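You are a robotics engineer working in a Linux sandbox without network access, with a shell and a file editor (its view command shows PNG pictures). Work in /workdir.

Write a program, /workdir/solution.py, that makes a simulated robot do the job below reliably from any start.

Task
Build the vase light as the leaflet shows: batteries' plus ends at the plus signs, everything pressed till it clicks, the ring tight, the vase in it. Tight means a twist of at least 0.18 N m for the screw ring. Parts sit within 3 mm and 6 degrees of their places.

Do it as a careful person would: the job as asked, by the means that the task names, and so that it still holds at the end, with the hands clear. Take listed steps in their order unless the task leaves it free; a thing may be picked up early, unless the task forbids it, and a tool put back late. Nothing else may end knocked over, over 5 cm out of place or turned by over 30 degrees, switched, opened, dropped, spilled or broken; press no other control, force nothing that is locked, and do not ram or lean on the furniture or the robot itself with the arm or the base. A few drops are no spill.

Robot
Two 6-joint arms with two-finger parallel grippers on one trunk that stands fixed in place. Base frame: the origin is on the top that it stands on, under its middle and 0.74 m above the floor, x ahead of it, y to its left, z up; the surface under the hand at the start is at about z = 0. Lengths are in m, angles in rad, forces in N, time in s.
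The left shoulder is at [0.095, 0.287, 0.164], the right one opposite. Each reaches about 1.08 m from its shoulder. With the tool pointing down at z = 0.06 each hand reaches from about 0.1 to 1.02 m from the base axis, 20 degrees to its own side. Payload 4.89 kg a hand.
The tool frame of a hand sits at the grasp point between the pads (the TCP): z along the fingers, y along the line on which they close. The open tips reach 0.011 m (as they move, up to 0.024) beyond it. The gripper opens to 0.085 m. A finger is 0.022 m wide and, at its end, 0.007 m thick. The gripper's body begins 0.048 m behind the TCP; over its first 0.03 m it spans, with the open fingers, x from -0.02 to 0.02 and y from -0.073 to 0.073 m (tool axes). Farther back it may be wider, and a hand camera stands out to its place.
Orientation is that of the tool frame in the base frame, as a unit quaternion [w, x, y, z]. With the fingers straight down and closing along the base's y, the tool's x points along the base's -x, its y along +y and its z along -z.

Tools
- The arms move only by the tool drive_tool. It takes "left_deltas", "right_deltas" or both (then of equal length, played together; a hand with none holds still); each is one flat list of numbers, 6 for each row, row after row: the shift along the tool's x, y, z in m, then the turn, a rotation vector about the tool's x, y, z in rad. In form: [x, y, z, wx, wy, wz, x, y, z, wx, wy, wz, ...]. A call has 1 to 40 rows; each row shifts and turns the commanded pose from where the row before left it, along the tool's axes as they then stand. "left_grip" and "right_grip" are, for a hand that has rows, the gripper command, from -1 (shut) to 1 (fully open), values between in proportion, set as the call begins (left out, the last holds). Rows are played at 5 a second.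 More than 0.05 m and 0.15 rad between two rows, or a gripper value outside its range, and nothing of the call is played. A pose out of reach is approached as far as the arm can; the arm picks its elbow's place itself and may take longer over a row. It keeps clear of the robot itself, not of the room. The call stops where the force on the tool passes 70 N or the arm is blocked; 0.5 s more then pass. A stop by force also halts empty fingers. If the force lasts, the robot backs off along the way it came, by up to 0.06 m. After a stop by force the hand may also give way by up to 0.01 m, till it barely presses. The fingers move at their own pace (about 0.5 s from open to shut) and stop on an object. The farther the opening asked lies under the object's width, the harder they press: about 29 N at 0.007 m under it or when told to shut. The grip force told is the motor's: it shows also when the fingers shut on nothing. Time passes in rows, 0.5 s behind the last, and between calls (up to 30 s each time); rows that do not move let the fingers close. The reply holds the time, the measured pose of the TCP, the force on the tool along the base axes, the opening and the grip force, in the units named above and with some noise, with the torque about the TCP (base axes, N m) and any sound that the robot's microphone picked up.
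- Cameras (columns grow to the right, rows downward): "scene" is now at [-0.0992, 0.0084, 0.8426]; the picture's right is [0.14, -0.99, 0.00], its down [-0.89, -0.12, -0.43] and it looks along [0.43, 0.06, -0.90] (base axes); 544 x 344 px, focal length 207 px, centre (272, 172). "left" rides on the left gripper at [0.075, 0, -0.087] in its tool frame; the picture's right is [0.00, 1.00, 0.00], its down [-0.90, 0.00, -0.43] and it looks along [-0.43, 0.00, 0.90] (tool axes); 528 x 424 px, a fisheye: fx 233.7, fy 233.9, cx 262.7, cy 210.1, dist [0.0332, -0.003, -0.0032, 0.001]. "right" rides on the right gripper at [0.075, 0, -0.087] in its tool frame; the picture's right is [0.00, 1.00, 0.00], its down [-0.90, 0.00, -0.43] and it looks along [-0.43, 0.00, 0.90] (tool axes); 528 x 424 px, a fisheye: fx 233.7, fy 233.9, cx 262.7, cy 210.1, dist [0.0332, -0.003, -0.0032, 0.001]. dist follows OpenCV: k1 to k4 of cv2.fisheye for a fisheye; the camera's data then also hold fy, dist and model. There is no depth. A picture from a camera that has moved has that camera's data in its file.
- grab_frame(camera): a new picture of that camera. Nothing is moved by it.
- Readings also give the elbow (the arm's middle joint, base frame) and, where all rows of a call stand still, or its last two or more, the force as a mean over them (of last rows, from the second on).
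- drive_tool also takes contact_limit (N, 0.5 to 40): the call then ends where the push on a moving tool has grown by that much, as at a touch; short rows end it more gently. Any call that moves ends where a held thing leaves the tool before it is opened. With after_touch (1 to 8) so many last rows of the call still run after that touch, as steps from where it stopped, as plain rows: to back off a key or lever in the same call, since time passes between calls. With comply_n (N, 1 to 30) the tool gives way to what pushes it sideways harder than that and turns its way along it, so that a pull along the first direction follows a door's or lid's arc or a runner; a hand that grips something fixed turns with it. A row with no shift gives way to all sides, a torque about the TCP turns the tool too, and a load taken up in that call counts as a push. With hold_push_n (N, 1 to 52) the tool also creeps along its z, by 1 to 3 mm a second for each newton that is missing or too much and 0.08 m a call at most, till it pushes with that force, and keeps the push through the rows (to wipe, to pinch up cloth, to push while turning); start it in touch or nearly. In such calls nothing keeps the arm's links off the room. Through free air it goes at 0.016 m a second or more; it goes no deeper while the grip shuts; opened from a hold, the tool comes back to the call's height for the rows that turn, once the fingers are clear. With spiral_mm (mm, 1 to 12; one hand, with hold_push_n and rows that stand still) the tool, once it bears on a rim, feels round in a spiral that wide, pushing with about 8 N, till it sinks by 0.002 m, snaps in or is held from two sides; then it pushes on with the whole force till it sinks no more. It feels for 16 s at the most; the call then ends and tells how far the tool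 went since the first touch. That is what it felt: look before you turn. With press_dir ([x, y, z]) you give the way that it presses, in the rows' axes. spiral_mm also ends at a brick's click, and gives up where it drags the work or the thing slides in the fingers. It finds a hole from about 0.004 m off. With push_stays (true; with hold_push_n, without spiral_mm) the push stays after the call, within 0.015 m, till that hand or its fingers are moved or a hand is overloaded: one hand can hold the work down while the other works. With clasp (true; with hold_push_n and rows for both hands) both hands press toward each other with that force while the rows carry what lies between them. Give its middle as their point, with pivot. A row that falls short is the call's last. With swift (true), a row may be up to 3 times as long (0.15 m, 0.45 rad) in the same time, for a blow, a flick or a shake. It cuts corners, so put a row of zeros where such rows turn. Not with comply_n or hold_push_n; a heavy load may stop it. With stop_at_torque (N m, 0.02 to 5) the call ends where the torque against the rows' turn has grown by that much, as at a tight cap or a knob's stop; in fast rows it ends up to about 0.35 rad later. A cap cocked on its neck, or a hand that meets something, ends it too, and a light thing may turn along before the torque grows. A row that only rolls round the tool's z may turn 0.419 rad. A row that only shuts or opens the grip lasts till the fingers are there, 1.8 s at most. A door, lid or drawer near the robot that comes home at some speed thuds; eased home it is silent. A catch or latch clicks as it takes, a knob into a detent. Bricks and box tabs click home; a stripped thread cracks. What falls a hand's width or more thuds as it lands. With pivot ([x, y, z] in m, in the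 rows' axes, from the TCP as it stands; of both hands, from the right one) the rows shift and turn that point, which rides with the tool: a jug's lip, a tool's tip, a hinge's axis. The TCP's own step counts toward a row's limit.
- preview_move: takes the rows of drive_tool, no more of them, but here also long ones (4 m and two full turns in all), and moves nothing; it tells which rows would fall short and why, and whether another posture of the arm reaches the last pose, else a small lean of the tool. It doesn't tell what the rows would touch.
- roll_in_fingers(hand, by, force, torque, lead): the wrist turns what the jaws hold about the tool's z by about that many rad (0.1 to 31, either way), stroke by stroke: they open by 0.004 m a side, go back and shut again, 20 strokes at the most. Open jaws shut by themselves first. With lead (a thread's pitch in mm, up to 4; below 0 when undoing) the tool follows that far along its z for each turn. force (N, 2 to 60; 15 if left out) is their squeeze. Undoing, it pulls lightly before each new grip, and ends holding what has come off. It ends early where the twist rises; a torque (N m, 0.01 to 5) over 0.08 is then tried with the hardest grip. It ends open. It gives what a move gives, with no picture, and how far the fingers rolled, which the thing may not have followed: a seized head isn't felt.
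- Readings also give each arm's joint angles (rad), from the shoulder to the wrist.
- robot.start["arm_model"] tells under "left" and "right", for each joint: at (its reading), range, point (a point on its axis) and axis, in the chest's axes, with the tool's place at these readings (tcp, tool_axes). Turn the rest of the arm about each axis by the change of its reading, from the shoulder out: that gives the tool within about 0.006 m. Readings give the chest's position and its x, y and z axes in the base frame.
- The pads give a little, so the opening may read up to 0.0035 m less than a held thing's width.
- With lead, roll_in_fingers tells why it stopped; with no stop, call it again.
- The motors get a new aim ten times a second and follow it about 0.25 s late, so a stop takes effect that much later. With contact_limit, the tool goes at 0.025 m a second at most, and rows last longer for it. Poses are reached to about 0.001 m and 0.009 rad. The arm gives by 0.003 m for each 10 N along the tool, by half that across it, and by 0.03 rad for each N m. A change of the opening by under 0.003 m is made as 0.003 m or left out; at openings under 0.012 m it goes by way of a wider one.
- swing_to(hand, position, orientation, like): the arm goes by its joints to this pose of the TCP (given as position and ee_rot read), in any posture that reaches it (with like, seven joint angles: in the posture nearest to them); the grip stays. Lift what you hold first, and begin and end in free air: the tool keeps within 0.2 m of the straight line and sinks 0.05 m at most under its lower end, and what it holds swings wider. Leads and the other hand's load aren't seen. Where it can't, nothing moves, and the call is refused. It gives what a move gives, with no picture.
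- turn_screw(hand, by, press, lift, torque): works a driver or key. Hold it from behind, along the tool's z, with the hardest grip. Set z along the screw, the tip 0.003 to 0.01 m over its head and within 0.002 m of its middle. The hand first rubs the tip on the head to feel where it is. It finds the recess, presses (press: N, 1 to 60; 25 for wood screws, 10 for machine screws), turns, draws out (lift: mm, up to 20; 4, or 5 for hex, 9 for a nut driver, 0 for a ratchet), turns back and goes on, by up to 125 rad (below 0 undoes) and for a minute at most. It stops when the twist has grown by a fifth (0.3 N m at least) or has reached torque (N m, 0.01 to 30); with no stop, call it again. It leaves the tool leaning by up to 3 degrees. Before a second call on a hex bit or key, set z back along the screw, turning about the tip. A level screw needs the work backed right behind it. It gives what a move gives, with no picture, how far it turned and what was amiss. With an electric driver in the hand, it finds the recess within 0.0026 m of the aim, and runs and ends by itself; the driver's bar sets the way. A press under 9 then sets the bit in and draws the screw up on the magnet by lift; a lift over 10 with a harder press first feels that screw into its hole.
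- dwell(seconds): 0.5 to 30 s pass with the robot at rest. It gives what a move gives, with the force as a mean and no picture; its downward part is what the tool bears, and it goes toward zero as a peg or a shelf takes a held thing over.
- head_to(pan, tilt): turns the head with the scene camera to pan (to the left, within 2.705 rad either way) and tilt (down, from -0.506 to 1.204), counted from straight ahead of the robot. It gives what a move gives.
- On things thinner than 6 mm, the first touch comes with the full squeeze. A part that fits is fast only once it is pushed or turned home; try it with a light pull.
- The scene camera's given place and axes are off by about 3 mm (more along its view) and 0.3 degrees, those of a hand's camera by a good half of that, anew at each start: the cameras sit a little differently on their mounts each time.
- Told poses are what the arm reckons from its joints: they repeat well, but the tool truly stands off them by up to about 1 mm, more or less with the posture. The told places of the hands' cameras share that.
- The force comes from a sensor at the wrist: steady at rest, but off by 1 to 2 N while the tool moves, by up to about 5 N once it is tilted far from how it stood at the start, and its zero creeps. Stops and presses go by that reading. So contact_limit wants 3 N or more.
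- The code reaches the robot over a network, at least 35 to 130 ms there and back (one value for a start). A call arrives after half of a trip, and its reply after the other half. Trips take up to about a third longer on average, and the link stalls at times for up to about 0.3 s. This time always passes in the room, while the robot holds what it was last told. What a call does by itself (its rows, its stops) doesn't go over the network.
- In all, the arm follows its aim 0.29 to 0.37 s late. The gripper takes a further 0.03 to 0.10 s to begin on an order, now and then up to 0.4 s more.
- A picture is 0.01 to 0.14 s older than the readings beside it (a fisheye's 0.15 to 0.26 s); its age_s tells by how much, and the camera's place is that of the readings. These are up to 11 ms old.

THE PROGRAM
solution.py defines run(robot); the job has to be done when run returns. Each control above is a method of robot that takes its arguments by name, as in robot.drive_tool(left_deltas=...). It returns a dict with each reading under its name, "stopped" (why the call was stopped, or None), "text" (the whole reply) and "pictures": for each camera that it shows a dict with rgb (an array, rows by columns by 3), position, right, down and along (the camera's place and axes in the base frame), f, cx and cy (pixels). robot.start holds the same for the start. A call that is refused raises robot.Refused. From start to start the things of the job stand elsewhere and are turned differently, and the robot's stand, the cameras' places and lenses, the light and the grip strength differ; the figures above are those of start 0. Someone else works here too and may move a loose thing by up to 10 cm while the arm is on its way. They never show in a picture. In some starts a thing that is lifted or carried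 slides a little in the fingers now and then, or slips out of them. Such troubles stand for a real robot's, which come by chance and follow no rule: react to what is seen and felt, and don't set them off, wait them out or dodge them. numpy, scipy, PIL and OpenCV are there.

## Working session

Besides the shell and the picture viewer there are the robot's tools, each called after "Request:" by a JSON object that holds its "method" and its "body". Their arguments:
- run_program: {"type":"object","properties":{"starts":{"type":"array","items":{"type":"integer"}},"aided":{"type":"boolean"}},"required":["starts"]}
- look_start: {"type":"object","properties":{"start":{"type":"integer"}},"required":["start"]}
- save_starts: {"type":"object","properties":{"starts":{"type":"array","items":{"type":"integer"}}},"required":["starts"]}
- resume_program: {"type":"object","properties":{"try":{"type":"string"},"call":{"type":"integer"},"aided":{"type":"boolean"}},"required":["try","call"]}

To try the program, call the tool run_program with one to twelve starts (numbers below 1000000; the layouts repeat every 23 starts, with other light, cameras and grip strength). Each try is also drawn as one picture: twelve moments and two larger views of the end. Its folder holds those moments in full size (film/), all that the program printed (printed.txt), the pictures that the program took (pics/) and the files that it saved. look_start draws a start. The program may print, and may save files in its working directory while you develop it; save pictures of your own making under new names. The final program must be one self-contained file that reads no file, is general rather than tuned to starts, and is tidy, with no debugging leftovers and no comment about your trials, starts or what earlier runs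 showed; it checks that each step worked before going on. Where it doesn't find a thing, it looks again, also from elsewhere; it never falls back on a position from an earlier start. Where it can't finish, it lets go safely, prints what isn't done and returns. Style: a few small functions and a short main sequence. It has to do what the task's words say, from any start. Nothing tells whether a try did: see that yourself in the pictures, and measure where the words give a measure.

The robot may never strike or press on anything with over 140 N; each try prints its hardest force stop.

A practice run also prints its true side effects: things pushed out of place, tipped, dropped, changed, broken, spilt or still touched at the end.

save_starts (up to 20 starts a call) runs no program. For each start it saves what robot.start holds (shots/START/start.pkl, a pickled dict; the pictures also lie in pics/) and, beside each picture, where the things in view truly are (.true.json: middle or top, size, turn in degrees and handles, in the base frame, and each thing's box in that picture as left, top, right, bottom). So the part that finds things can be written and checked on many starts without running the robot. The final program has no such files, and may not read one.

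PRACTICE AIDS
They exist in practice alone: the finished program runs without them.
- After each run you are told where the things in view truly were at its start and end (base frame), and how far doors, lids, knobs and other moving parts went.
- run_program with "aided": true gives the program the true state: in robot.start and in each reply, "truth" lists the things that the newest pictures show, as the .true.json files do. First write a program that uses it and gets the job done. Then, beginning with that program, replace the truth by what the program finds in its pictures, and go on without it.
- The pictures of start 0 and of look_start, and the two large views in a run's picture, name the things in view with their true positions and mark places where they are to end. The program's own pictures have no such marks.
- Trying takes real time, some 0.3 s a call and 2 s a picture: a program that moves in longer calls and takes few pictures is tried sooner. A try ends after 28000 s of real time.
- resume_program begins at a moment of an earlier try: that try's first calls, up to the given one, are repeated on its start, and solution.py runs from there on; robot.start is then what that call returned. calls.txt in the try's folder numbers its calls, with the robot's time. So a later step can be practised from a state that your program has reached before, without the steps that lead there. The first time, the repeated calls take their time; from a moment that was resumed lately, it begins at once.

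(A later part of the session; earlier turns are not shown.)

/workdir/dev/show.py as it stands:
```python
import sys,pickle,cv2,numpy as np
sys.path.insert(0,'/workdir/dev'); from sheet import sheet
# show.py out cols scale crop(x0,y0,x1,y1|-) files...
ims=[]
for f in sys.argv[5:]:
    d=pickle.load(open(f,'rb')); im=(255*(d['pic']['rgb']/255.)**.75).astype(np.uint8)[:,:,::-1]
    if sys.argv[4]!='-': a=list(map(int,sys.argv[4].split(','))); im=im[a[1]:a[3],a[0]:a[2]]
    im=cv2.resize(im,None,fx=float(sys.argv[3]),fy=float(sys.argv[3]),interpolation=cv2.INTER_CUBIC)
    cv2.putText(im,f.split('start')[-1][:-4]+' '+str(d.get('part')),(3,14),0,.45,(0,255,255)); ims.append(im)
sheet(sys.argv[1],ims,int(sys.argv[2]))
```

View /workdir/pics/a.png

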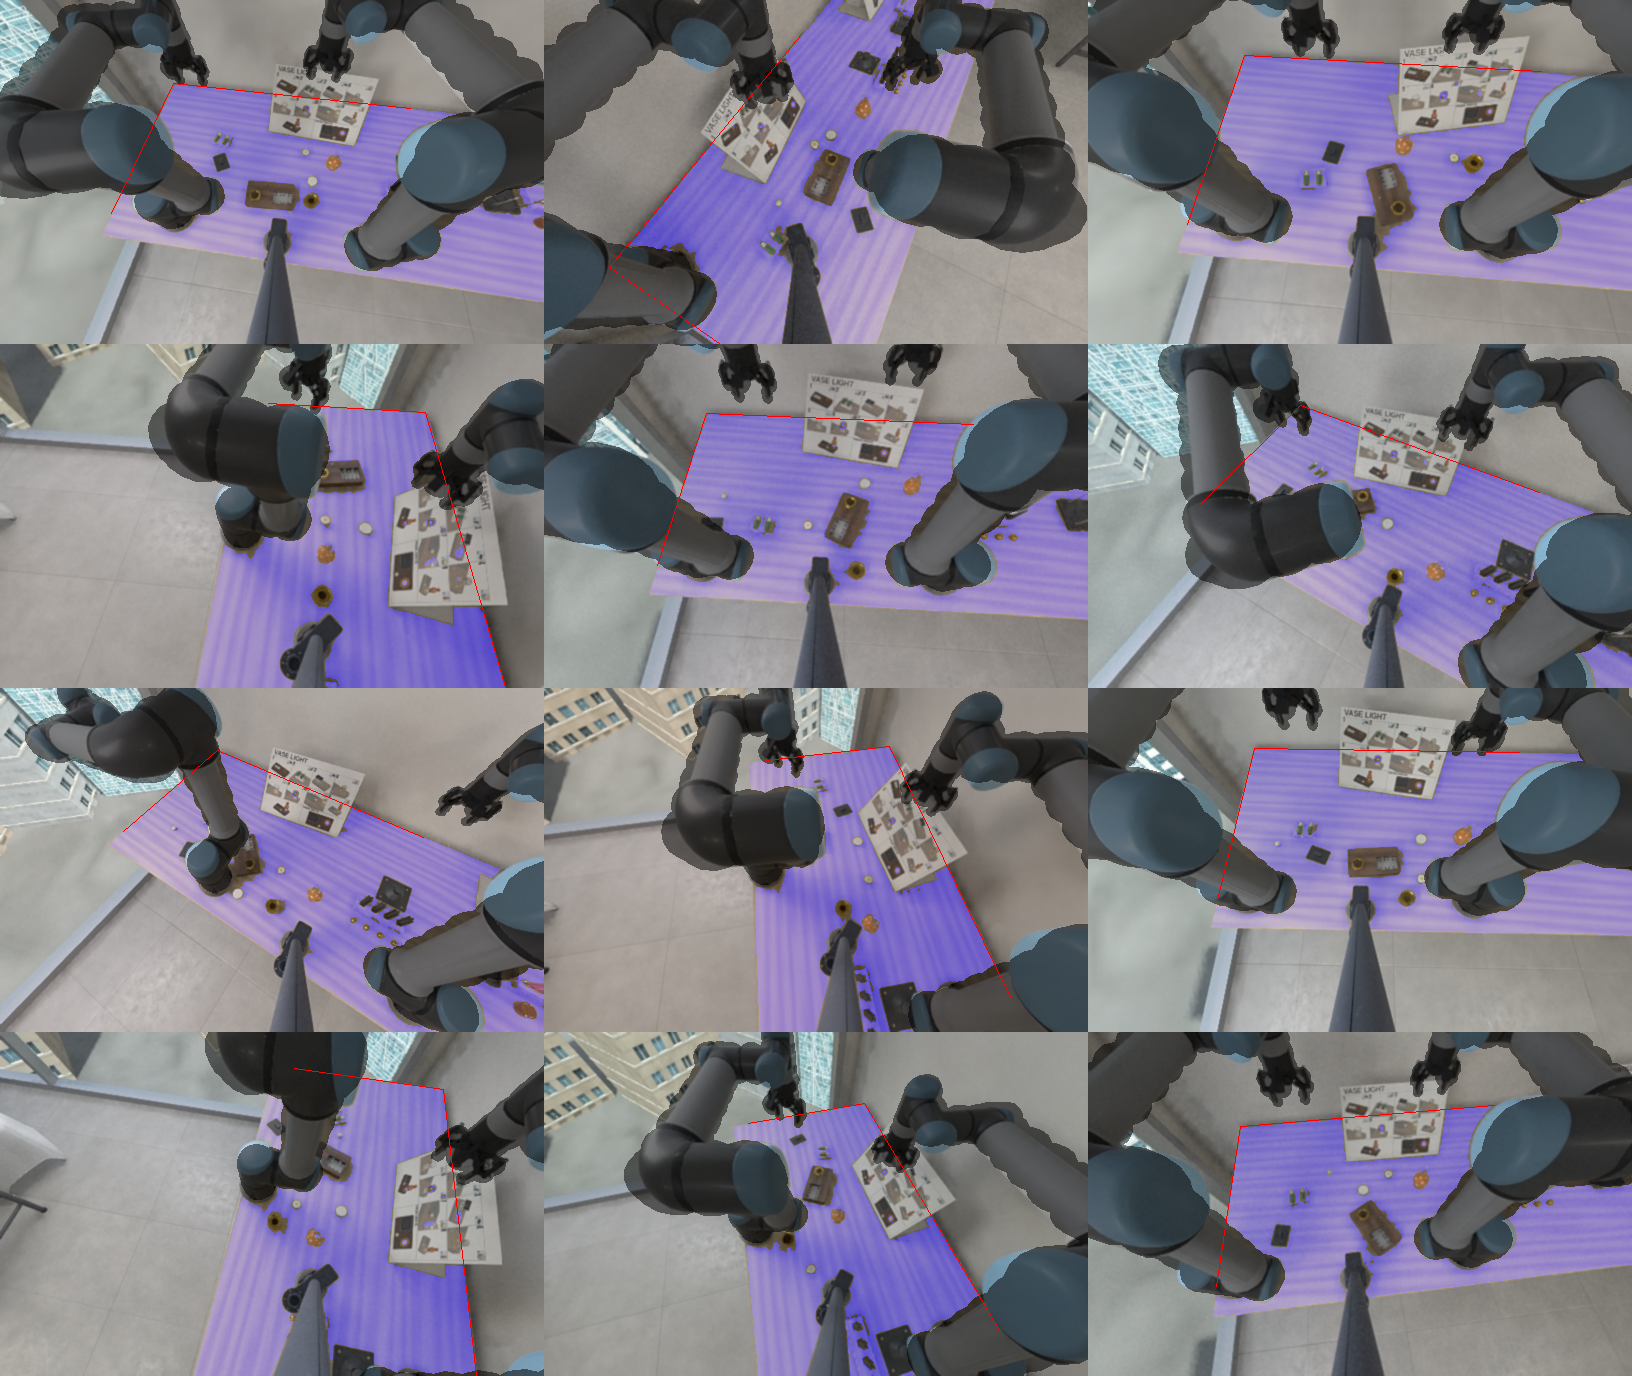

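```bash
cd /workdir; ls runs/012_start5/*.pkl | tr '\n' ' ' | sed 's/runs.012_start5.//g'; python3 dev/show.py pics/a.png 3 2 110,30,420,320 runs/012_start5/p0{09,17,28}.pkl runs/012_start3/p0{10,29,37}.pkl runs/012_start3/p{120,134,146}.pkl
```

```text
p003.pkl p005.pkl p007.pkl p009.pkl p011.pkl p013.pkl p015.pkl p017.pkl p026.pkl p028.pkl p039.pkl p041.pkl p051.pkl p053.pkl p064.pkl p066.pkl 
```

View /workdir/pics/a.png

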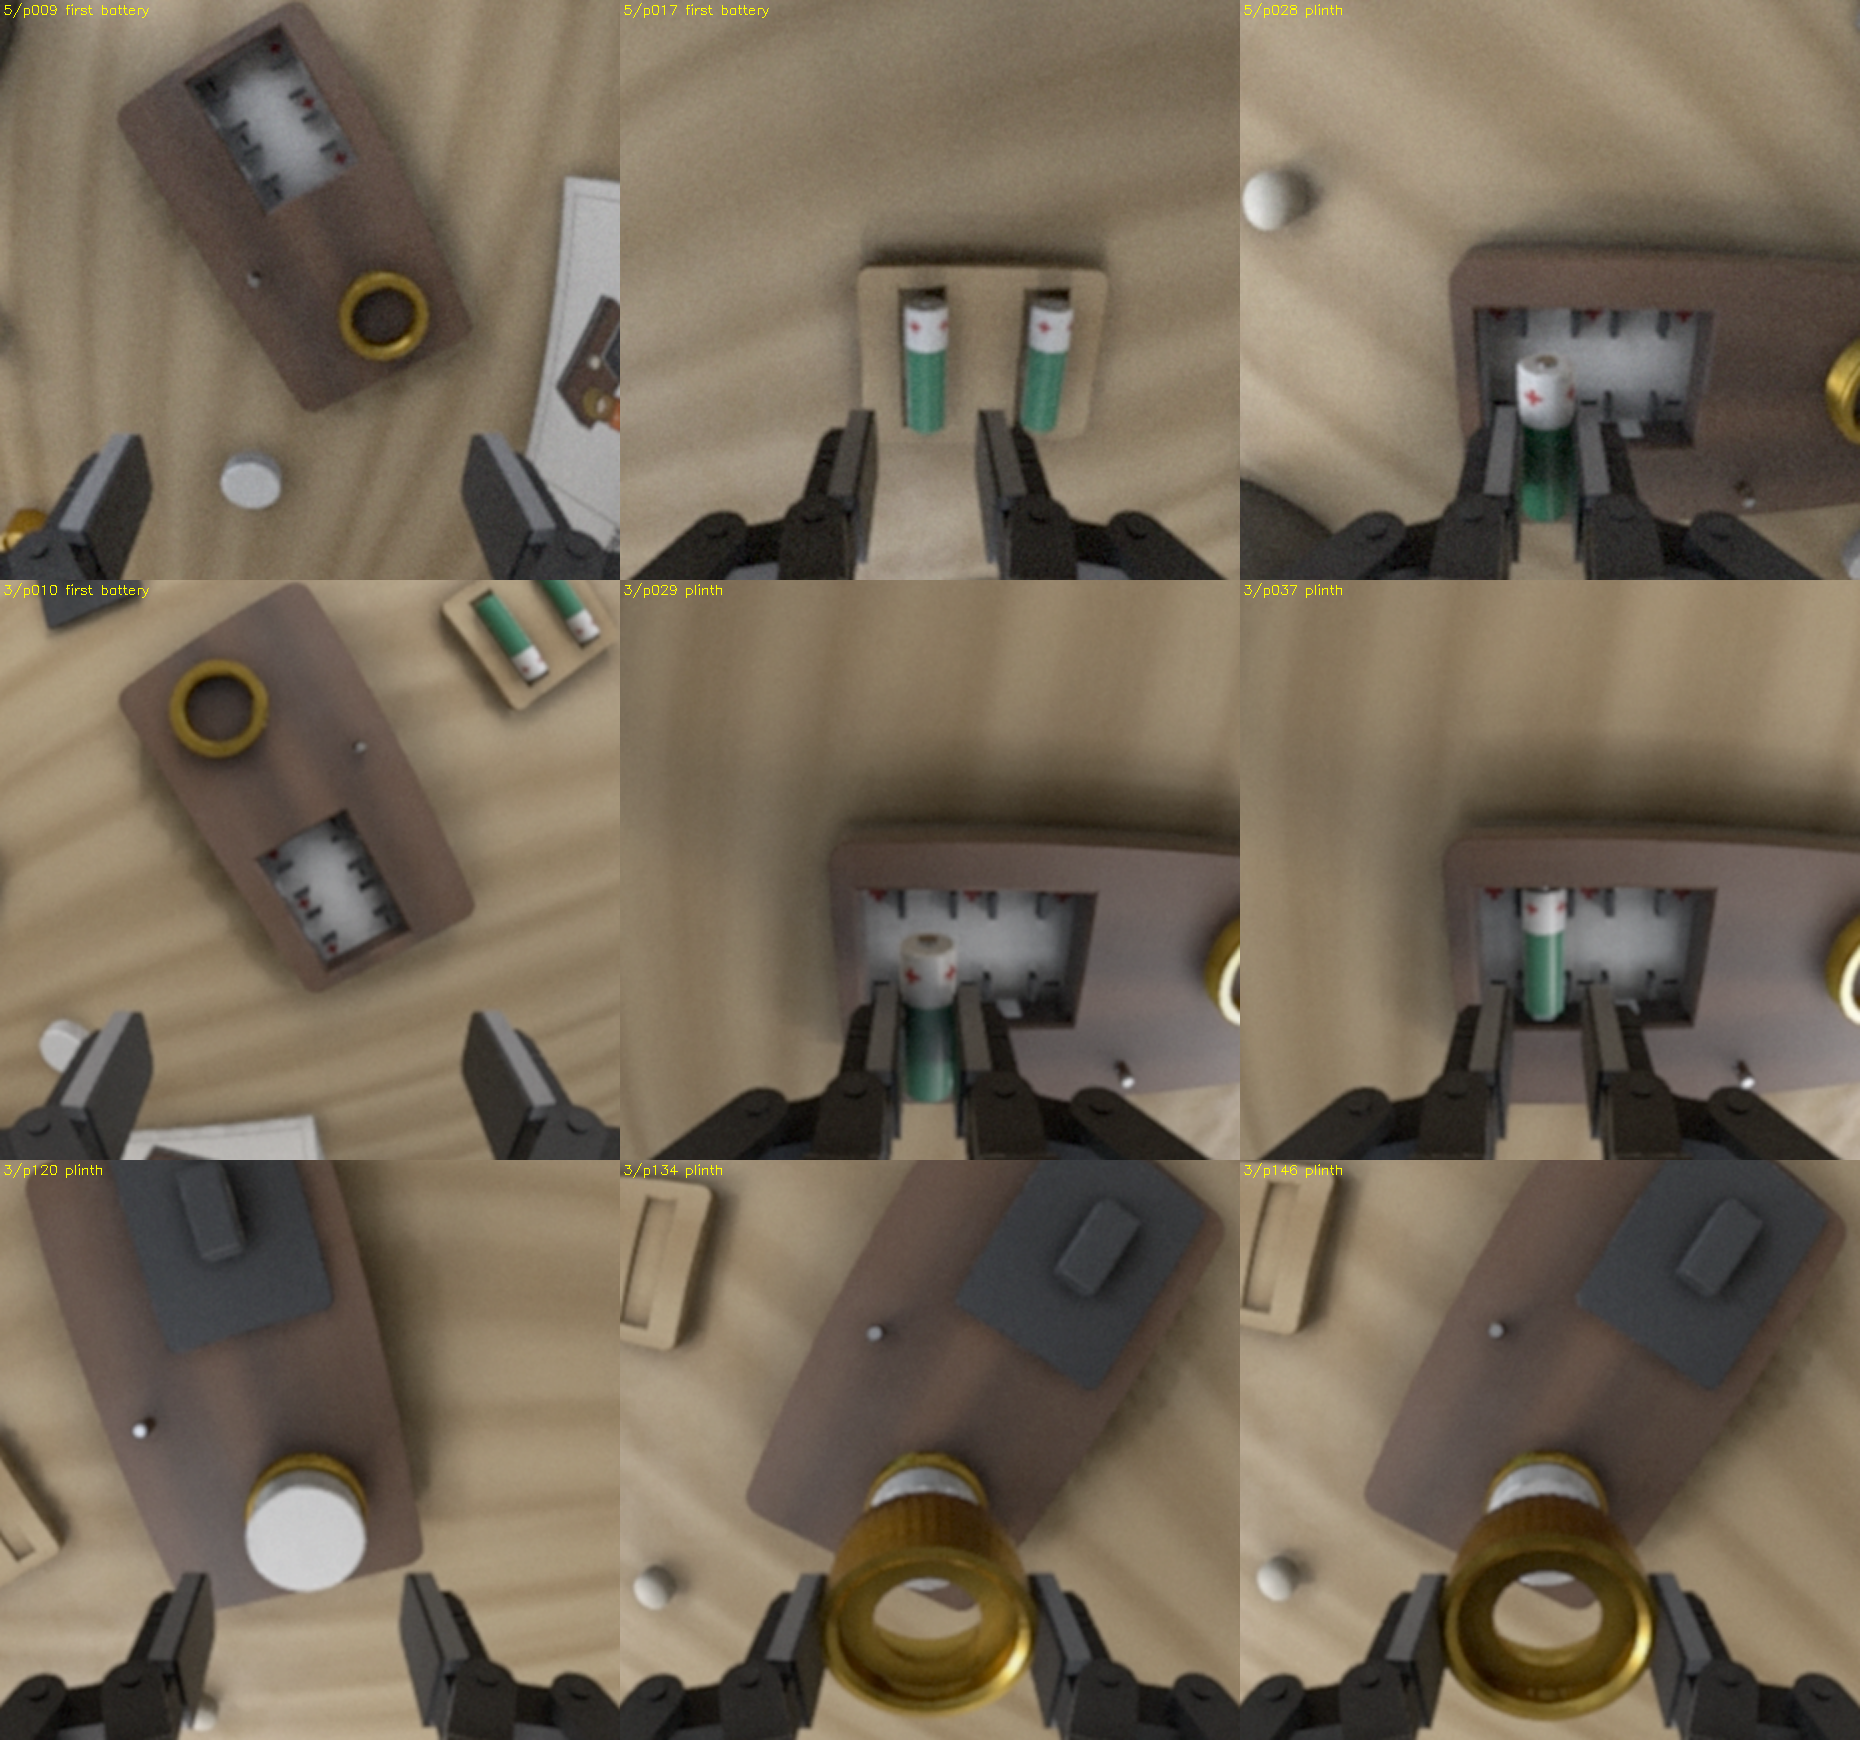

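```bash
cd /workdir; wc -l src/*.py dev/*.py; cat src/a_head.py src/b_kit.py src/c_body.py
```

```text
   61 src/a_head.py
   35 src/b_kit.py
   93 src/c_body.py
   75 src/d_see.py
   91 src/d_z_room.py
  172 src/e_arm.py
  256 src/f_job.py
   24 dev/aided.py
   34 dev/base0.py
   66 dev/base1.py
   36 dev/chk1.py
   31 dev/chk2.py
   44 dev/fake.py
   36 dev/feas.py
   51 dev/fit1.py
   18 dev/fit2.py
   26 dev/geo.py
   37 dev/hook.py
   39 dev/kin.py
   29 dev/layouts.py
    8 dev/lib.py
   10 dev/sheet.py
   10 dev/show.py
   10 dev/t.py
 1292 total
"""Builds the vase light: batteries, cover, lamp puck, diffuser cap, screw ring, knob and vase.

Lengths are in m, angles in rad, forces in N. A pose is a 4 x 4 matrix in the base frame; a
thing's own frame lies under its middle, with x along its length.
"""
from dataclasses import dataclass, replace

import cv2
import numpy as np
from numpy.linalg import inv, norm
from scipy.ndimage import map_coordinates
from scipy.optimize import least_squares
from scipy.sparse.csgraph import dijkstra
from scipy.spatial.distance import cdist
from scipy.spatial.transform import Rotation


class Trouble(Exception):
    """A step did not work."""


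# ---------------------------------------------------------------------------- poses

UP = np.array([0.0, 0.0, 1.0])
TOOL_DOWN = np.diag([-1.0, 1.0, -1.0, 1.0])


def frame(position, rotation):
    result = np.zeros(rotation.shape[:-2] + (4, 4))
    result[..., :3, :3], result[..., :3, 3], result[..., 3, 3] = rotation, position, 1.0
    return result


def pose(x=0.0, y=0.0, z=0.0, yaw=0.0, pitch=0.0):
    return frame([x, y, z], Rotation.from_euler("ZY", [yaw, pitch]).as_matrix())


def transformed(by, points):
    return points @ np.swapaxes(by[..., :3, :3], -1, -2) + by[..., None, :3, 3]


def step_between(a, b):
    """The shift and the rotation vector that lead from pose a to pose b, along a's axes."""
    change = inv(a) @ b
    return np.concatenate([change[..., :3, 3], Rotation.from_matrix(change[..., :3, :3]).as_rotvec()], -1)


def stepped(a, step):
    return a @ frame(step[..., :3], Rotation.from_rotvec(step[..., 3:]).as_matrix())


def line(a, b, spacing=0.04):
    """Poses along the straight way from a to b, without a."""
    step = step_between(a, b)
    count = int(max(norm(step[:3]) / spacing, norm(step[3:]) / 0.14)) + 1
    return stepped(a, np.outer(np.arange(1, count + 1) / count, step))


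def apart(a, b):
    return norm(a[:2, 3] - b[:2, 3])


# ---------------------------------------------------------------------------- the kit

@dataclass(frozen=True)
class Part:
    name: str
    size: tuple             # length, width, height
    corner: float           # radius of the outline's corners
    grip_height: float = 0  # of the TCP over the part's foot
    grip_width: float = 0
    opening: float = 0      # of the jaws as they come down around it
    seat: tuple = ()        # x, y, z, yaw of its place, in the plinth's frame
    clicks: bool = False

    @property
    def kind(self):
        return self.name.split()[-1]

    @property
    def is_round(self):
        return self.size[0] == self.size[1]


COLLAR, SHAFT, BAY = (0.062, 0.012), (0.012, -0.036), (-0.052, 0.012)
PLINTH = Part("plinth", (0.2, 0.11, 0.030), 0.008)
BATTERY = Part("first battery", (0.05, 0.014, 0.014), 0.0, 0.028, 0.014, 0.028, (-0.068, 0.012, 0.012, np.pi / 2), True)
SECOND_BATTERY = replace(BATTERY, name="second battery", seat=(-0.036, 0.012, 0.012, np.pi / 2))
COVER = Part("battery cover", (0.086, 0.061, 0.019), 0.004, 0.032, 0.014, 0.035, (*BAY, 0.027, 0), True)
PUCK = Part("lamp puck", (0.032, 0.032, 0.023), 0.016, 0.037, 0.032, 0.05, (*COLLAR, 0.030, 0), True)
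CAP = Part("diffuser cap", (0.041, 0.041, 0.015), 0.0205, 0.026, 0.041, 0.058, (*COLLAR, 0.042, 0))
RING = Part("screw ring", (0.056, 0.056, 0.032), 0.028, 0.028, 0.056, 0.074, (*COLLAR, 0.040, 0))
KNOB = Part("dimmer knob", (0.022, 0.022, 0.017), 0.011, 0.027, 0.021, 0.04, (*SHAFT, 0.030, 0), True)
VASE = Part("vase", (0.056, 0.056, 0.115), 0.028, 0.11, 0.034, 0.06, (*COLLAR, 0.060, 0))
STEPS = [BATTERY, SECOND_BATTERY, COVER, PUCK, CAP, RING, KNOB, VASE]


# ---------------------------------------------------------------------------- the robot's shape

SIDE = {"left": 1, "right": -1}
UPPER_ARM, FOREARM, WRIST_STEP, WRIST_ASIDE, HAND_LENGTH = 0.425, 0.392, 0.1, 0.134, 0.242
# Joints are counted as: heading, lift, elbow, and the hand's pitch, tilt and roll.
JOINT_LOW = np.array([-2.9, -1.5, 0.3, -1.0, -1.0, -2.9])
JOINT_HIGH = np.array([2.9, 1.8, 2.82, 1.0, 1.0, 2.9])
JOINT_COST = np.array([1.0, 0.8, 0.6, 0.5, 0.5, 0.3])
COLUMN, TRUNK, HAND = slice(0, 3), slice(0, 13), slice(24, None)  # groups of an arm's spheres


def shoulder_of(hand):
    return np.array([0.06, 0.42 * SIDE[hand], 0.164])


def joints_at(hand, tools):
    """The joints, elbow up, that reach these poses of the TCP; NaN where there are none."""
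    wrist = tools[..., :3, 3] - HAND_LENGTH * tools[..., :3, 2] - shoulder_of(hand)
    with np.errstate(invalid="ignore"):
        out = np.sqrt(wrist[..., 0] ** 2 + wrist[..., 1] ** 2 - WRIST_ASIDE ** 2)
        heading = np.angle((wrist[..., 0] + 1j * wrist[..., 1]) * (np.nan_to_num(out) + 1j * SIDE[hand] * WRIST_ASIDE))
        turned = Rotation.from_euler("z", -heading) * Rotation.from_matrix((tools @ TOOL_DOWN)[..., :3, :3])
        pitch, tilt, roll = turned.as_euler("YXZ").T
        ahead, above = out - WRIST_STEP * np.cos(pitch), wrist[..., 2] + WRIST_STEP * np.sin(pitch)
        elbow = np.arccos((ahead ** 2 + above ** 2 - UPPER_ARM ** 2 - FOREARM ** 2) / (2 * UPPER_ARM * FOREARM))
    lift = np.arctan2(ahead, above) - np.arctan2(FOREARM * np.sin(elbow), UPPER_ARM + FOREARM * np.cos(elbow))
    return np.stack([heading, lift, elbow, pitch, tilt, roll], -1)


def hand_spheres(opening, load):
    """Rows of x, y, z and radius that cover the gripper, its camera and its load, in the tool's frame."""
    spheres = [(0, 0, z, 0.042) for z in (-0.26, -0.22, -0.18, -0.14, -0.1)]
    spheres += [(0.075, 0, -0.1, 0.028), (0.04, 0, -0.115, 0.025), (-0.04, 0, -0.125, 0.025)]
    for side in (-1, 1):
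        pad = side * opening / 2
        spheres += [(0, side * 0.052, -0.064, 0.022), (0, pad + side * 0.016, -0.035, 0.018),
                    (0, pad + side * 0.004, -0.008, 0.013), (0, pad + side * 0.002, 0.012, 0.012)]
    if load:
        radius = max(load.size[:2]) / 2
        spheres += [(0, 0, load.grip_height - share * load.size[2], radius) for share in (0.3, 0.6)]
    return np.array(spheres)


def arm_shape(hand, joints, opening=0.085, load=None):
    """For each row of joints: the TCP's pose, and spheres that cover the whole arm."""
    heading, lift, elbow, pitch = (joints[:, i, None] for i in range(4))
    ahead = np.hstack([np.cos(heading), np.sin(heading), 0 * heading])
    inward = SIDE[hand] * np.cross(ahead, UP)
    shoulder = shoulder_of(hand) + 0 * ahead
    bend = shoulder + UPPER_ARM * (ahead * np.sin(lift) + UP * np.cos(lift))
    wrist = bend + FOREARM * (ahead * np.sin(lift + elbow) + UP * np.cos(lift + elbow))
    knee = wrist + WRIST_ASIDE * inward
    flange = knee + WRIST_STEP * (ahead * np.cos(pitch) - UP * np.sin(pitch))
    axes = (Rotation.from_euler("z", joints[:, 0]) * Rotation.from_euler("YXZ", joints[:, 3:])).as_matrix() @ TOOL_DOWN[:3, :3]
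    tools = frame(flange + HAND_LENGTH * axes[..., 2], axes)
    links = [(shoulder - 0.13 * UP, shoulder, 0.064, 3),
             (shoulder + 0.05 * inward, shoulder + 0.158 * inward, 0.06, 3),
             (shoulder + 0.138 * inward, bend + 0.138 * inward, 0.054, 7),
             (bend + 0.03 * inward, bend + 0.16 * inward, 0.06, 3),
             (bend, wrist, 0.043, 8),
             (wrist - 0.03 * inward, knee, 0.042, 4),
             (knee, flange, 0.042, 3)]
    covers = hand_spheres(opening, load)
    centres = [np.linspace(a, b, count, axis=1) for a, b, _, count in links] + [transformed(tools, covers[:, :3])]
    radii = np.concatenate([[radius] * count for *_, radius, count in links] + [covers[:, 3]])
    return tools, np.dstack([np.hstack(centres), np.tile(radii, (len(joints), 1))])


def gap_to_spheres(spheres, others):
    """For each set of spheres, the smallest gap to the others (one set for all, or one for each)."""
    a, b = spheres[..., :3], others[..., :3]
    squared = (a * a).sum(-1)[..., None] + (b * b).sum(-1)[..., None, :] - 2 * a @ np.swapaxes(b, -1, -2)
    return (np.sqrt(np.abs(squared)) - spheres[..., 3, None] - others[..., None, :, 3]).min((-1, -2))


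def gap_to_blocks(spheres, blocks):
    """The same for blocks, each given by the pose of its foot, its size and its corner radius."""
    gap = np.full(len(spheres), np.inf)
    for foot, size, corner in blocks:
        half = np.array(size) / 2
        outside = np.abs(transformed(inv(foot), spheres[..., :3]) - half * UP) - half + [corner, corner, 0]
        sideways = norm(np.maximum(outside[..., :2], 0), axis=-1) - corner
        distance = np.hypot(np.maximum(sideways, 0), np.maximum(outside[..., 2], 0))
        gap = np.minimum(gap, (distance - spheres[..., 3]).min(-1))
    return gap


CAMERA_POST = [(pose(), (0.095, 0.095, 0.09), 0.047),
               (pose(-0.025, 0, 0.085), (0.2, 0.056, 0.018), 0.0),
               (pose(0, 0, 0.1, pitch=-0.24), (0.05, 0.04, 0.28), 0.02),
               (pose(-0.07, 0, 0.35, pitch=-0.1), (0.07, 0.05, 0.6), 0.025)]
```

```bash
cd /workdir; cat src/d_see.py src/d_z_room.py src/e_arm.py
```

```text
# ---------------------------------------------------------------------------- pictures

CELL = 0.005
TABLE_GRID = np.stack(np.meshgrid(np.arange(-0.5, 1.1, CELL), np.arange(-1.0, 1.3, CELL), [0.0], indexing="ij"), -1)[:, :, 0]


def blurred(image, sigma):
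    return cv2.GaussianBlur(image.astype(np.float32), (0, 0), sigma)


class Picture:
    """One picture, with the camera's pose and a mask of the pixels that show neither robot nor lens rim."""

    def __init__(self, shot, spheres, mount=None):
        self.shot = shot
        self.told = frame(shot["position"], Rotation.from_matrix(np.array([shot[k] for k in ("right", "down", "along")]).T).as_matrix())
        self.camera = self.told if mount is None else stepped(self.told, mount)
        self.rgb = blurred(shot["rgb"], 0.7)
        rows, columns = np.indices(self.rgb.shape[:2])
        self.open = np.uint8(np.hypot(columns - shot["cx"], rows - shot["cy"]) < (255 if "dist" in shot else np.inf))
        self.cover(spheres)
        red, green, blue = np.log(blurred(shot["rgb"], 1.0) + 4).transpose(2, 0, 1)
        self.colour = np.dstack([(red + green) / 2, red - green, green - blue])
        self.wood = self.find_wood()

    def pixels(self, points, camera=None):
        x, y, z = np.moveaxis(transformed(inv(self.camera if camera is None else camera), points), -1, 0)
        shot = self.shot
        if "dist" in shot:
            angle = np.minimum(np.arctan2(np.hypot(x, y), z), 1.7)
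            scale = angle * np.polyval([*shot["dist"][::-1], 1], angle ** 2) / (np.hypot(x, y) + 1e-12)
        else:
            scale = 1 / np.maximum(z, 0.01)
        return np.stack([shot["cx"] + shot["f"] * x * scale, shot["cy"] + shot.get("fy", shot["f"]) * y * scale], -1)

    def sample(self, image, points):
        """The image's values where these points (rows by columns by 3) appear; 0 outside of it."""
        return cv2.remap(image, self.pixels(points).astype(np.float32), None, cv2.INTER_LINEAR)

    def cover(self, spheres):
        angles = np.linspace(0, 2 * np.pi, 20)[:, None]
        for *centre, radius in spheres:
            sight = centre - self.camera[:3, 3]
            distance, radius = norm(sight), radius + 0.004
            if distance > 1.2 * radius and sight @ self.camera[:3, 2] > -0.2 * distance:
                across = np.linalg.svd(sight[None])[2][1:] * radius / np.sqrt(1 - (radius / distance) ** 2)
                outline = self.pixels(centre + np.cos(angles) * across[0] + np.sin(angles) * across[1])
                cv2.fillPoly(self.open, [outline.clip(-5000, 5000).astype(np.int32)], 0)

    def find_wood(self):
        """Turns self.colour into differences from the bare table nearby; gives the table's mask."""
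        between_arms = self.sample(self.colour * self.open[..., None], TABLE_GRID[110:200, 100:380]).reshape(-1, 3)
        warm = between_arms[(between_arms[:, 1] > 0.03) & (between_arms[:, 2] > 0.15)]
        typical = np.median(warm[warm[:, 0] > np.percentile(warm[:, 0], 70) - 0.4], axis=0)
        local = typical
        for spread in ([0.6, 0.1, 0.13], [0.35, 0.08, 0.11]):
            wood = (norm((self.colour - local) / spread, axis=2) < 1) * self.open
            small = cv2.resize(np.dstack([self.colour, self.open]) * wood[..., None], None, fx=0.125, fy=0.125, interpolation=cv2.INTER_AREA)
            small = blurred(small, 2.5) + 0.05 * blurred(small, 8) + 1e-4 * np.append(typical, 1)
            local = cv2.resize(small[..., :3] / small[..., 3:], wood.shape[::-1]).astype(np.float32)
        self.colour -= local
        return np.float32(norm(self.colour / spread, axis=2) < 1) * self.open


def find_table(picture):
    """The pose of the table's far left corner; x points away from the robot, y to the left."""
    wood = np.uint8(picture.sample(picture.wood, TABLE_GRID) > 0.5)
    wood = cv2.morphologyEx(cv2.medianBlur(wood, 3), cv2.MORPH_OPEN, np.ones((9, 9), np.uint8))
    _, labels, stats, _ = cv2.connectedComponentsWithStats(wood)
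    points = TABLE_GRID[(stats[labels, cv2.CC_STAT_AREA] > 800) & (wood > 0)][::5, :2]
    yaws = np.radians(np.arange(-70, 70, 0.5))
    yaw = yaws[np.argmin([np.ptp(points @ [np.cos(yaw), np.sin(yaw)]) for yaw in yaws])]
    return pose(yaw=yaw) @ pose(*(points @ pose(yaw=yaw)[:2, :2]).max(0))


# ---------------------------------------------------------------------------- what stands where

class Room:
    def __init__(self, robot):
        self.robot = robot
        self.arms = []
        self.table = self.leaflet = None
        self.places = {}        # part: its pose, for those that stand somewhere known
        self.last_seen = {}
        self.fitted = []
        self.bare = np.zeros(TABLE_GRID.shape[:2], bool)

    def blocks(self, without=()):
        fixed = [(self.table @ pose(0.52, 0, -1), (1.0, 6.0, 3.0), 0.0),                  # the wall behind the table
                 (self.table @ pose(0, 0.8, -1), (6.0, 1.0, 3.0), 0.0),                   # the window beside it
                 (self.leaflet @ pose(pitch=0.52) @ pose(0.05), (0.1, 0.43, 0.31), 0.0)]
        things = [(place, part.size, part.corner) for part, place in self.places.items() if part not in without]
        return CAMERA_POST + fixed + things

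    def is_bare(self, spot, part, margin):
        radius = np.hypot(*part.size[:2]) / 2 + margin
        nearby = norm(TABLE_GRID - spot[:3, 3], axis=2) < radius
        ball = np.array([[[*spot[:2, 3], 0.01, radius]]])
        return nearby.any() and self.bare[nearby].mean() > 0.98 and gap_to_blocks(ball, self.blocks())[0] > 0

    def picture(self, arm=None):
        camera = arm.hand if arm else "scene"
        shot = self.robot.grab_frame(camera=camera)["pictures"][camera]
        picture = Picture(shot, np.vstack([a.spheres()[0] for a in self.arms]), arm.mount if arm else None)
        self.bare |= picture.sample(picture.wood, TABLE_GRID) > 0.9
        return picture

    def lost(self, part, tool):
        self.places.pop(part, None)
        self.last_seen[part] = tool

    def look_at(self, arms, point):
        """Takes a picture from high over this point, with the hand that gets there best."""
        options = []
        for arm in arms:
            tools = np.array([pose(*point[:2, 3], z) @ frame([0, 0, 0], self.table[:3, :3]) @ pose(x, y, yaw=yaw) @ TOOL_DOWN @ pose(-0.075)
                              for z in (0.3, 0.36) for x in (-0.06, 0, 0.06) for y in (-0.08, 0, 0.08) for yaw in (0, np.pi)])
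            joints = joints_at(arm.hand, tools)
            room = arm.clearance(joints, self.blocks(), arm.opening, arm.load)
            way = norm((np.nan_to_num(joints) - joints_at(arm.hand, arm.aim)) * JOINT_COST, axis=1)
            off = norm((tools @ pose(0.075))[:, :2, 3] - point[:2, 3], axis=1)
            merit = np.where(room > 0.015, -way - 10 * off, -np.inf)
            options.append((merit.max(), arm, tools[merit.argmax()]))
        merit, arm, tool = max(options, key=lambda option: option[0])
        if np.isfinite(merit):
            arm.travel([tool], None if arm.load else 0.085)
            self.notice(self.picture(arm))

    def viewpoints(self):
        return [self.leaflet @ pose(-ahead, left) for ahead, left in
                [(0.26, 0.36), (0.26, -0.08), (0.42, 0.14), (0.1, 0.2), (0.45, 0.5), (0.42, -0.25), (0.05, 0.55)]]

    def survey(self, arms):
        self.arms = arms
        scene = self.picture()
        self.table = find_table(scene)
        self.leaflet = self.find_leaflet(scene)
        for point in self.viewpoints()[:2]:
            self.look_at(arms, point)

    def search(self, arms, part):
        points = self.viewpoints()
        if part in self.last_seen:
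            points.sort(key=lambda point: apart(point, self.last_seen[part]))
            points.insert(0, self.last_seen[part])
        for point in points:
            if part not in self.places:
                self.look_at(arms, point)
        if part not in self.places:
            raise Trouble(f"the {part.name} is nowhere to be seen")
        return self.places[part]

    def calibrate(self, arm):
        plinth = self.places[PLINTH]
        tools = np.array([plinth @ pose(x, y, z, yaw) @ TOOL_DOWN @ pose(-0.04) for z in (0.13,) for x in (-0.04, 0, 0.04) for y in (-0.04, 0, 0.04)
                          for yaw in np.arange(24) * np.pi / 12])
        joints = joints_at(arm.hand, tools)
        fine = arm.clearance(joints, self.blocks(), 0.085) > 0.01
        off = norm((tools @ pose(0.04))[:, :2, 3] - plinth[:2, 3], axis=1)
        for roll, rise in ((-1.3, 0.05), (0, 0.12), (1.3, 0.03)):
            best = np.argmax(np.where(fine, -abs(joints[:, 5] - roll) - 5 * off, -np.inf))
            arm.travel([backed(tools[best], rise)], 0.085)
            self.picture(arm)
        arm.mount = np.zeros(6)


# ---------------------------------------------------------------------------- moving an arm

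HOVER, NEAR = 0.15, 0.045  # how far behind its goal the tool stands for a first and a last look
OVER_CLUTTER = (pose(), (4.0, 4.0, 0.11), 0.0)
RANDOM = np.random.default_rng(0)


def backed(tool, by):
    return tool @ pose(z=-by)


def approach(tool):
    return np.array([backed(tool, by) for by in np.linspace(HOVER, 0, 5)])


class Arm:
    def __init__(self, robot, hand, room):
        self.robot, self.hand, self.room = robot, hand, room
        self.reading = robot.start
        self.aim = self.tool
        self.opening = self.read("gripper_width")
        self.other = None       # the other arm
        self.load = None        # the part in the fingers
        self.held = None        # its pose in the tool's frame
        self.mount = None       # how the camera truly sits, once measured
        self.clicked = False

    def read(self, name):
        return np.array(self.reading[f"{self.hand}_{name}"])

    @property
    def tool(self):
        return frame(self.read("position"), Rotation.from_quat(np.roll(self.read("ee_rot"), -1)).as_matrix())

    def spheres(self, tools=None):
        joints = joints_at(self.hand, self.aim[None] if tools is None else tools)
        return arm_shape(self.hand, joints, self.opening, self.load)[1]

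    def drive(self, poses=(), opening=None, rest=0, **options):
        """Plays the poses as rows; tells whether the call was stopped on the way."""
        poses = np.array([self.aim, *poses])
        poses = np.concatenate([poses, poses[[-1] * rest]])
        if opening is not None:
            self.opening = opening
            options[f"{self.hand}_grip"] = float(np.clip(opening / 0.0425 - 1, -1, 1))
        for first in range(0, len(poses) - 1, 40):
            leg = poses[first:first + 41]
            options[f"{self.hand}_deltas"] = step_between(leg[:-1], leg[1:]).ravel().tolist()
            self.reading = self.robot.drive_tool(**options)
            self.clicked |= any(word in self.reading["text"] for word in ("snap", "click"))
            self.aim = leg[-1]
            if "on the row's line" in self.reading["text"]:
                way = step_between(leg[0], leg[-1])[:3]
                self.aim = stepped(leg[0], np.r_[way * (step_between(leg[0], self.tool)[:3] @ way) / (way @ way), 0, 0, 0])
            elif self.reading["stopped"] or "commanded pose" in self.reading["text"]:
                self.aim = self.tool
            if self.reading["stopped"]:
                return True
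        return False

    def follow(self, poses, opening=None):
        """A move through free air, which has to arrive."""
        if self.drive(poses, opening, rest=2) or norm(step_between(poses[-1], self.tool)[:3]) > 0.006:
            self.aim = self.tool
            raise Trouble(f"the {self.hand} hand did not arrive ({self.reading['stopped'] or 'out of reach'})")

    def move(self, goal, opening=None):
        self.follow(line(self.aim, goal), opening)

    def settle(self, goal):
        """Moves to the goal and takes out the last fraction of a millimetre across the tool."""
        self.move(goal)
        for _ in range(2):
            error = step_between(self.tool, goal)
            if norm(error[:2]) > 0.0004:
                self.move(self.aim @ pose(*error[:2], yaw=error[5]))

    def feel(self, depth, force=5.0, spacing=0.003):
        """Goes straight ahead by up to this depth; tells whether it met this force."""
        return self.drive(line(self.aim, backed(self.aim, -depth), spacing), contact_limit=force)

    def clearance(self, joints, blocks, opening, load=None, other=None):
        """For each row of joints, the room that the arm has; below 0 where it can't stand so."""
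        spheres = arm_shape(self.hand, np.nan_to_num(joints), opening, load)[1]
        other = self.other.spheres()[0, COLUMN] if other is None else other
        gaps = [gap_to_blocks(spheres[:, COLUMN.stop:], blocks),
                gap_to_spheres(spheres[:, COLUMN.stop:], other) - 0.02,
                gap_to_spheres(spheres[:, HAND], spheres[:, TRUNK]) - 0.025]
        return np.where(((joints >= JOINT_LOW) & (joints <= JOINT_HIGH)).all(1), np.min(gaps, 0), -1.0)

    def route(self, goal):
        """Joint waypoints from here to the goal that pass over the table's things, or None."""
        blocks, other = self.room.blocks(), self.other.spheres()[0]

        def room_at(joints):
            above = gap_to_blocks(arm_shape(self.hand, np.nan_to_num(joints), self.opening, self.load)[1][:, HAND], [OVER_CLUTTER])
            return np.minimum(above, self.clearance(joints, blocks, self.opening, self.load, other))

        ends = joints_at(self.hand, np.array([self.aim, goal]))
        room_at_ends = room_at(ends)

        def is_clear(joints):
            from_ends = cdist(joints * JOINT_COST, ends * JOINT_COST)
            return room_at(joints) > np.minimum(0.02, (room_at_ends - 0.003 + 0.03 * from_ends).min(1))

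        vias = ends[RANDOM.integers(2, size=300)] + RANDOM.normal(size=(300, 6)) * [0.6, 0.4, 0.5, 0, 0, 0.8]
        raised = joints_at(self.hand, np.array([pose(z=z) @ tool for z in (0.06, 0.15) for tool in (self.aim, goal)]))
        vias = np.vstack([np.nan_to_num(raised), vias])
        nodes = np.vstack([ends, vias[is_clear(vias)]])
        cost = cdist(nodes * JOINT_COST, nodes * JOINT_COST) + 0.15
        for _ in range(250):
            distance, previous = dijkstra(cost, indices=1, return_predecessors=True)
            if np.isinf(distance[0]):
                break
            path = [0]
            while path[-1] != 1:
                path.append(previous[path[-1]])
            blocked = [(a, b) for a, b in zip(path, path[1:])
                       if not is_clear(np.linspace(nodes[a], nodes[b], int(cost[a, b] / 0.04))).all()]
            if not blocked:
                return nodes[path]
            for a, b in blocked:
                cost[a, b] = cost[b, a] = np.inf
        return None

    def run_route(self, waypoints, opening=None):
        poses = []
        for a, b in zip(waypoints, waypoints[1:]):
            tools = arm_shape(self.hand, np.linspace(a, b, 400))[0]
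            steps = step_between(tools[:-1], tools[1:])
            rows = np.cumsum(np.maximum(norm(steps[:, :3], axis=1) / 0.043, norm(steps[:, 3:], axis=1) / 0.13))
            count = int(rows[-1]) + 1
            poses += [*tools[1 + np.searchsorted(rows, rows[-1] * np.arange(1, count) / count)], tools[-1], tools[-1]]
        self.follow(poses[:-1], opening)

    def stand_aside(self, spheres):
        """Takes this arm well away from the spheres, if it is near them."""
        if gap_to_spheres(self.spheres(), spheres)[0] > 0.06:
            return
        here = joints_at(self.hand, self.aim)
        stands = np.array([[heading, lift, elbow, 0, 0, here[5]] for heading in np.linspace(-2.8, 2.8, 29)
                           for lift, elbow in [(-0.1, 1.7), (-0.5, 1.9), (0.2, 1.3), (-0.15, 2.0), (0.2, 1.65)]])
        room = self.clearance(stands, self.room.blocks(), self.opening, self.load, self.other.spheres()[0])
        away = gap_to_spheres(arm_shape(self.hand, stands, self.opening, self.load)[1][:, COLUMN.stop:], spheres)
        merit = np.minimum(away, 0.2) - 0.02 * norm((stands - here) * JOINT_COST, axis=1)
        for i in [i for i in np.argsort(-merit) if room[i] > 0.04][:6]:
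            waypoints = self.route(arm_shape(self.hand, stands[[i]])[0][0])
            if waypoints is not None:
                return self.run_route(waypoints)

    def travel(self, tools, opening=None):
        """Goes to the first of these poses, with the other arm out of the way of them all."""
        self.other.stand_aside(self.spheres(np.array(tools))[:, COLUMN.stop:].reshape(-1, 4))
        waypoints = self.route(tools[0])
        if waypoints is None:
            sweep = np.linspace(*joints_at(self.hand, np.array([self.aim, tools[0]])), 12)
            self.other.stand_aside(arm_shape(self.hand, sweep)[1][:, COLUMN.stop:].reshape(-1, 4))
            waypoints = self.route(tools[0])
        if waypoints is None:
            raise Trouble(f"the {self.hand} arm finds no free way")
        self.run_route(waypoints, opening)

    def rate(self, tools, blocks, opening):
        """How well each of these poses, and the way down to it, suits this arm; -inf if not at all."""
        joints = joints_at(self.hand, np.concatenate([approach(tool) for tool in tools]))
        room = self.clearance(joints, blocks, opening).reshape(len(tools), -1).min(1)
        joints = np.nan_to_num(joints.reshape(len(tools), -1, 6)[:, 0])
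        way = norm((joints - joints_at(self.hand, self.aim)) * JOINT_COST, axis=1)
        stretch = np.maximum(1.0 - joints[:, 2], 0)
        return np.where(room > 0.002, np.minimum(room, 0.03) / 0.01 - way - 2 * stretch, -np.inf)
```

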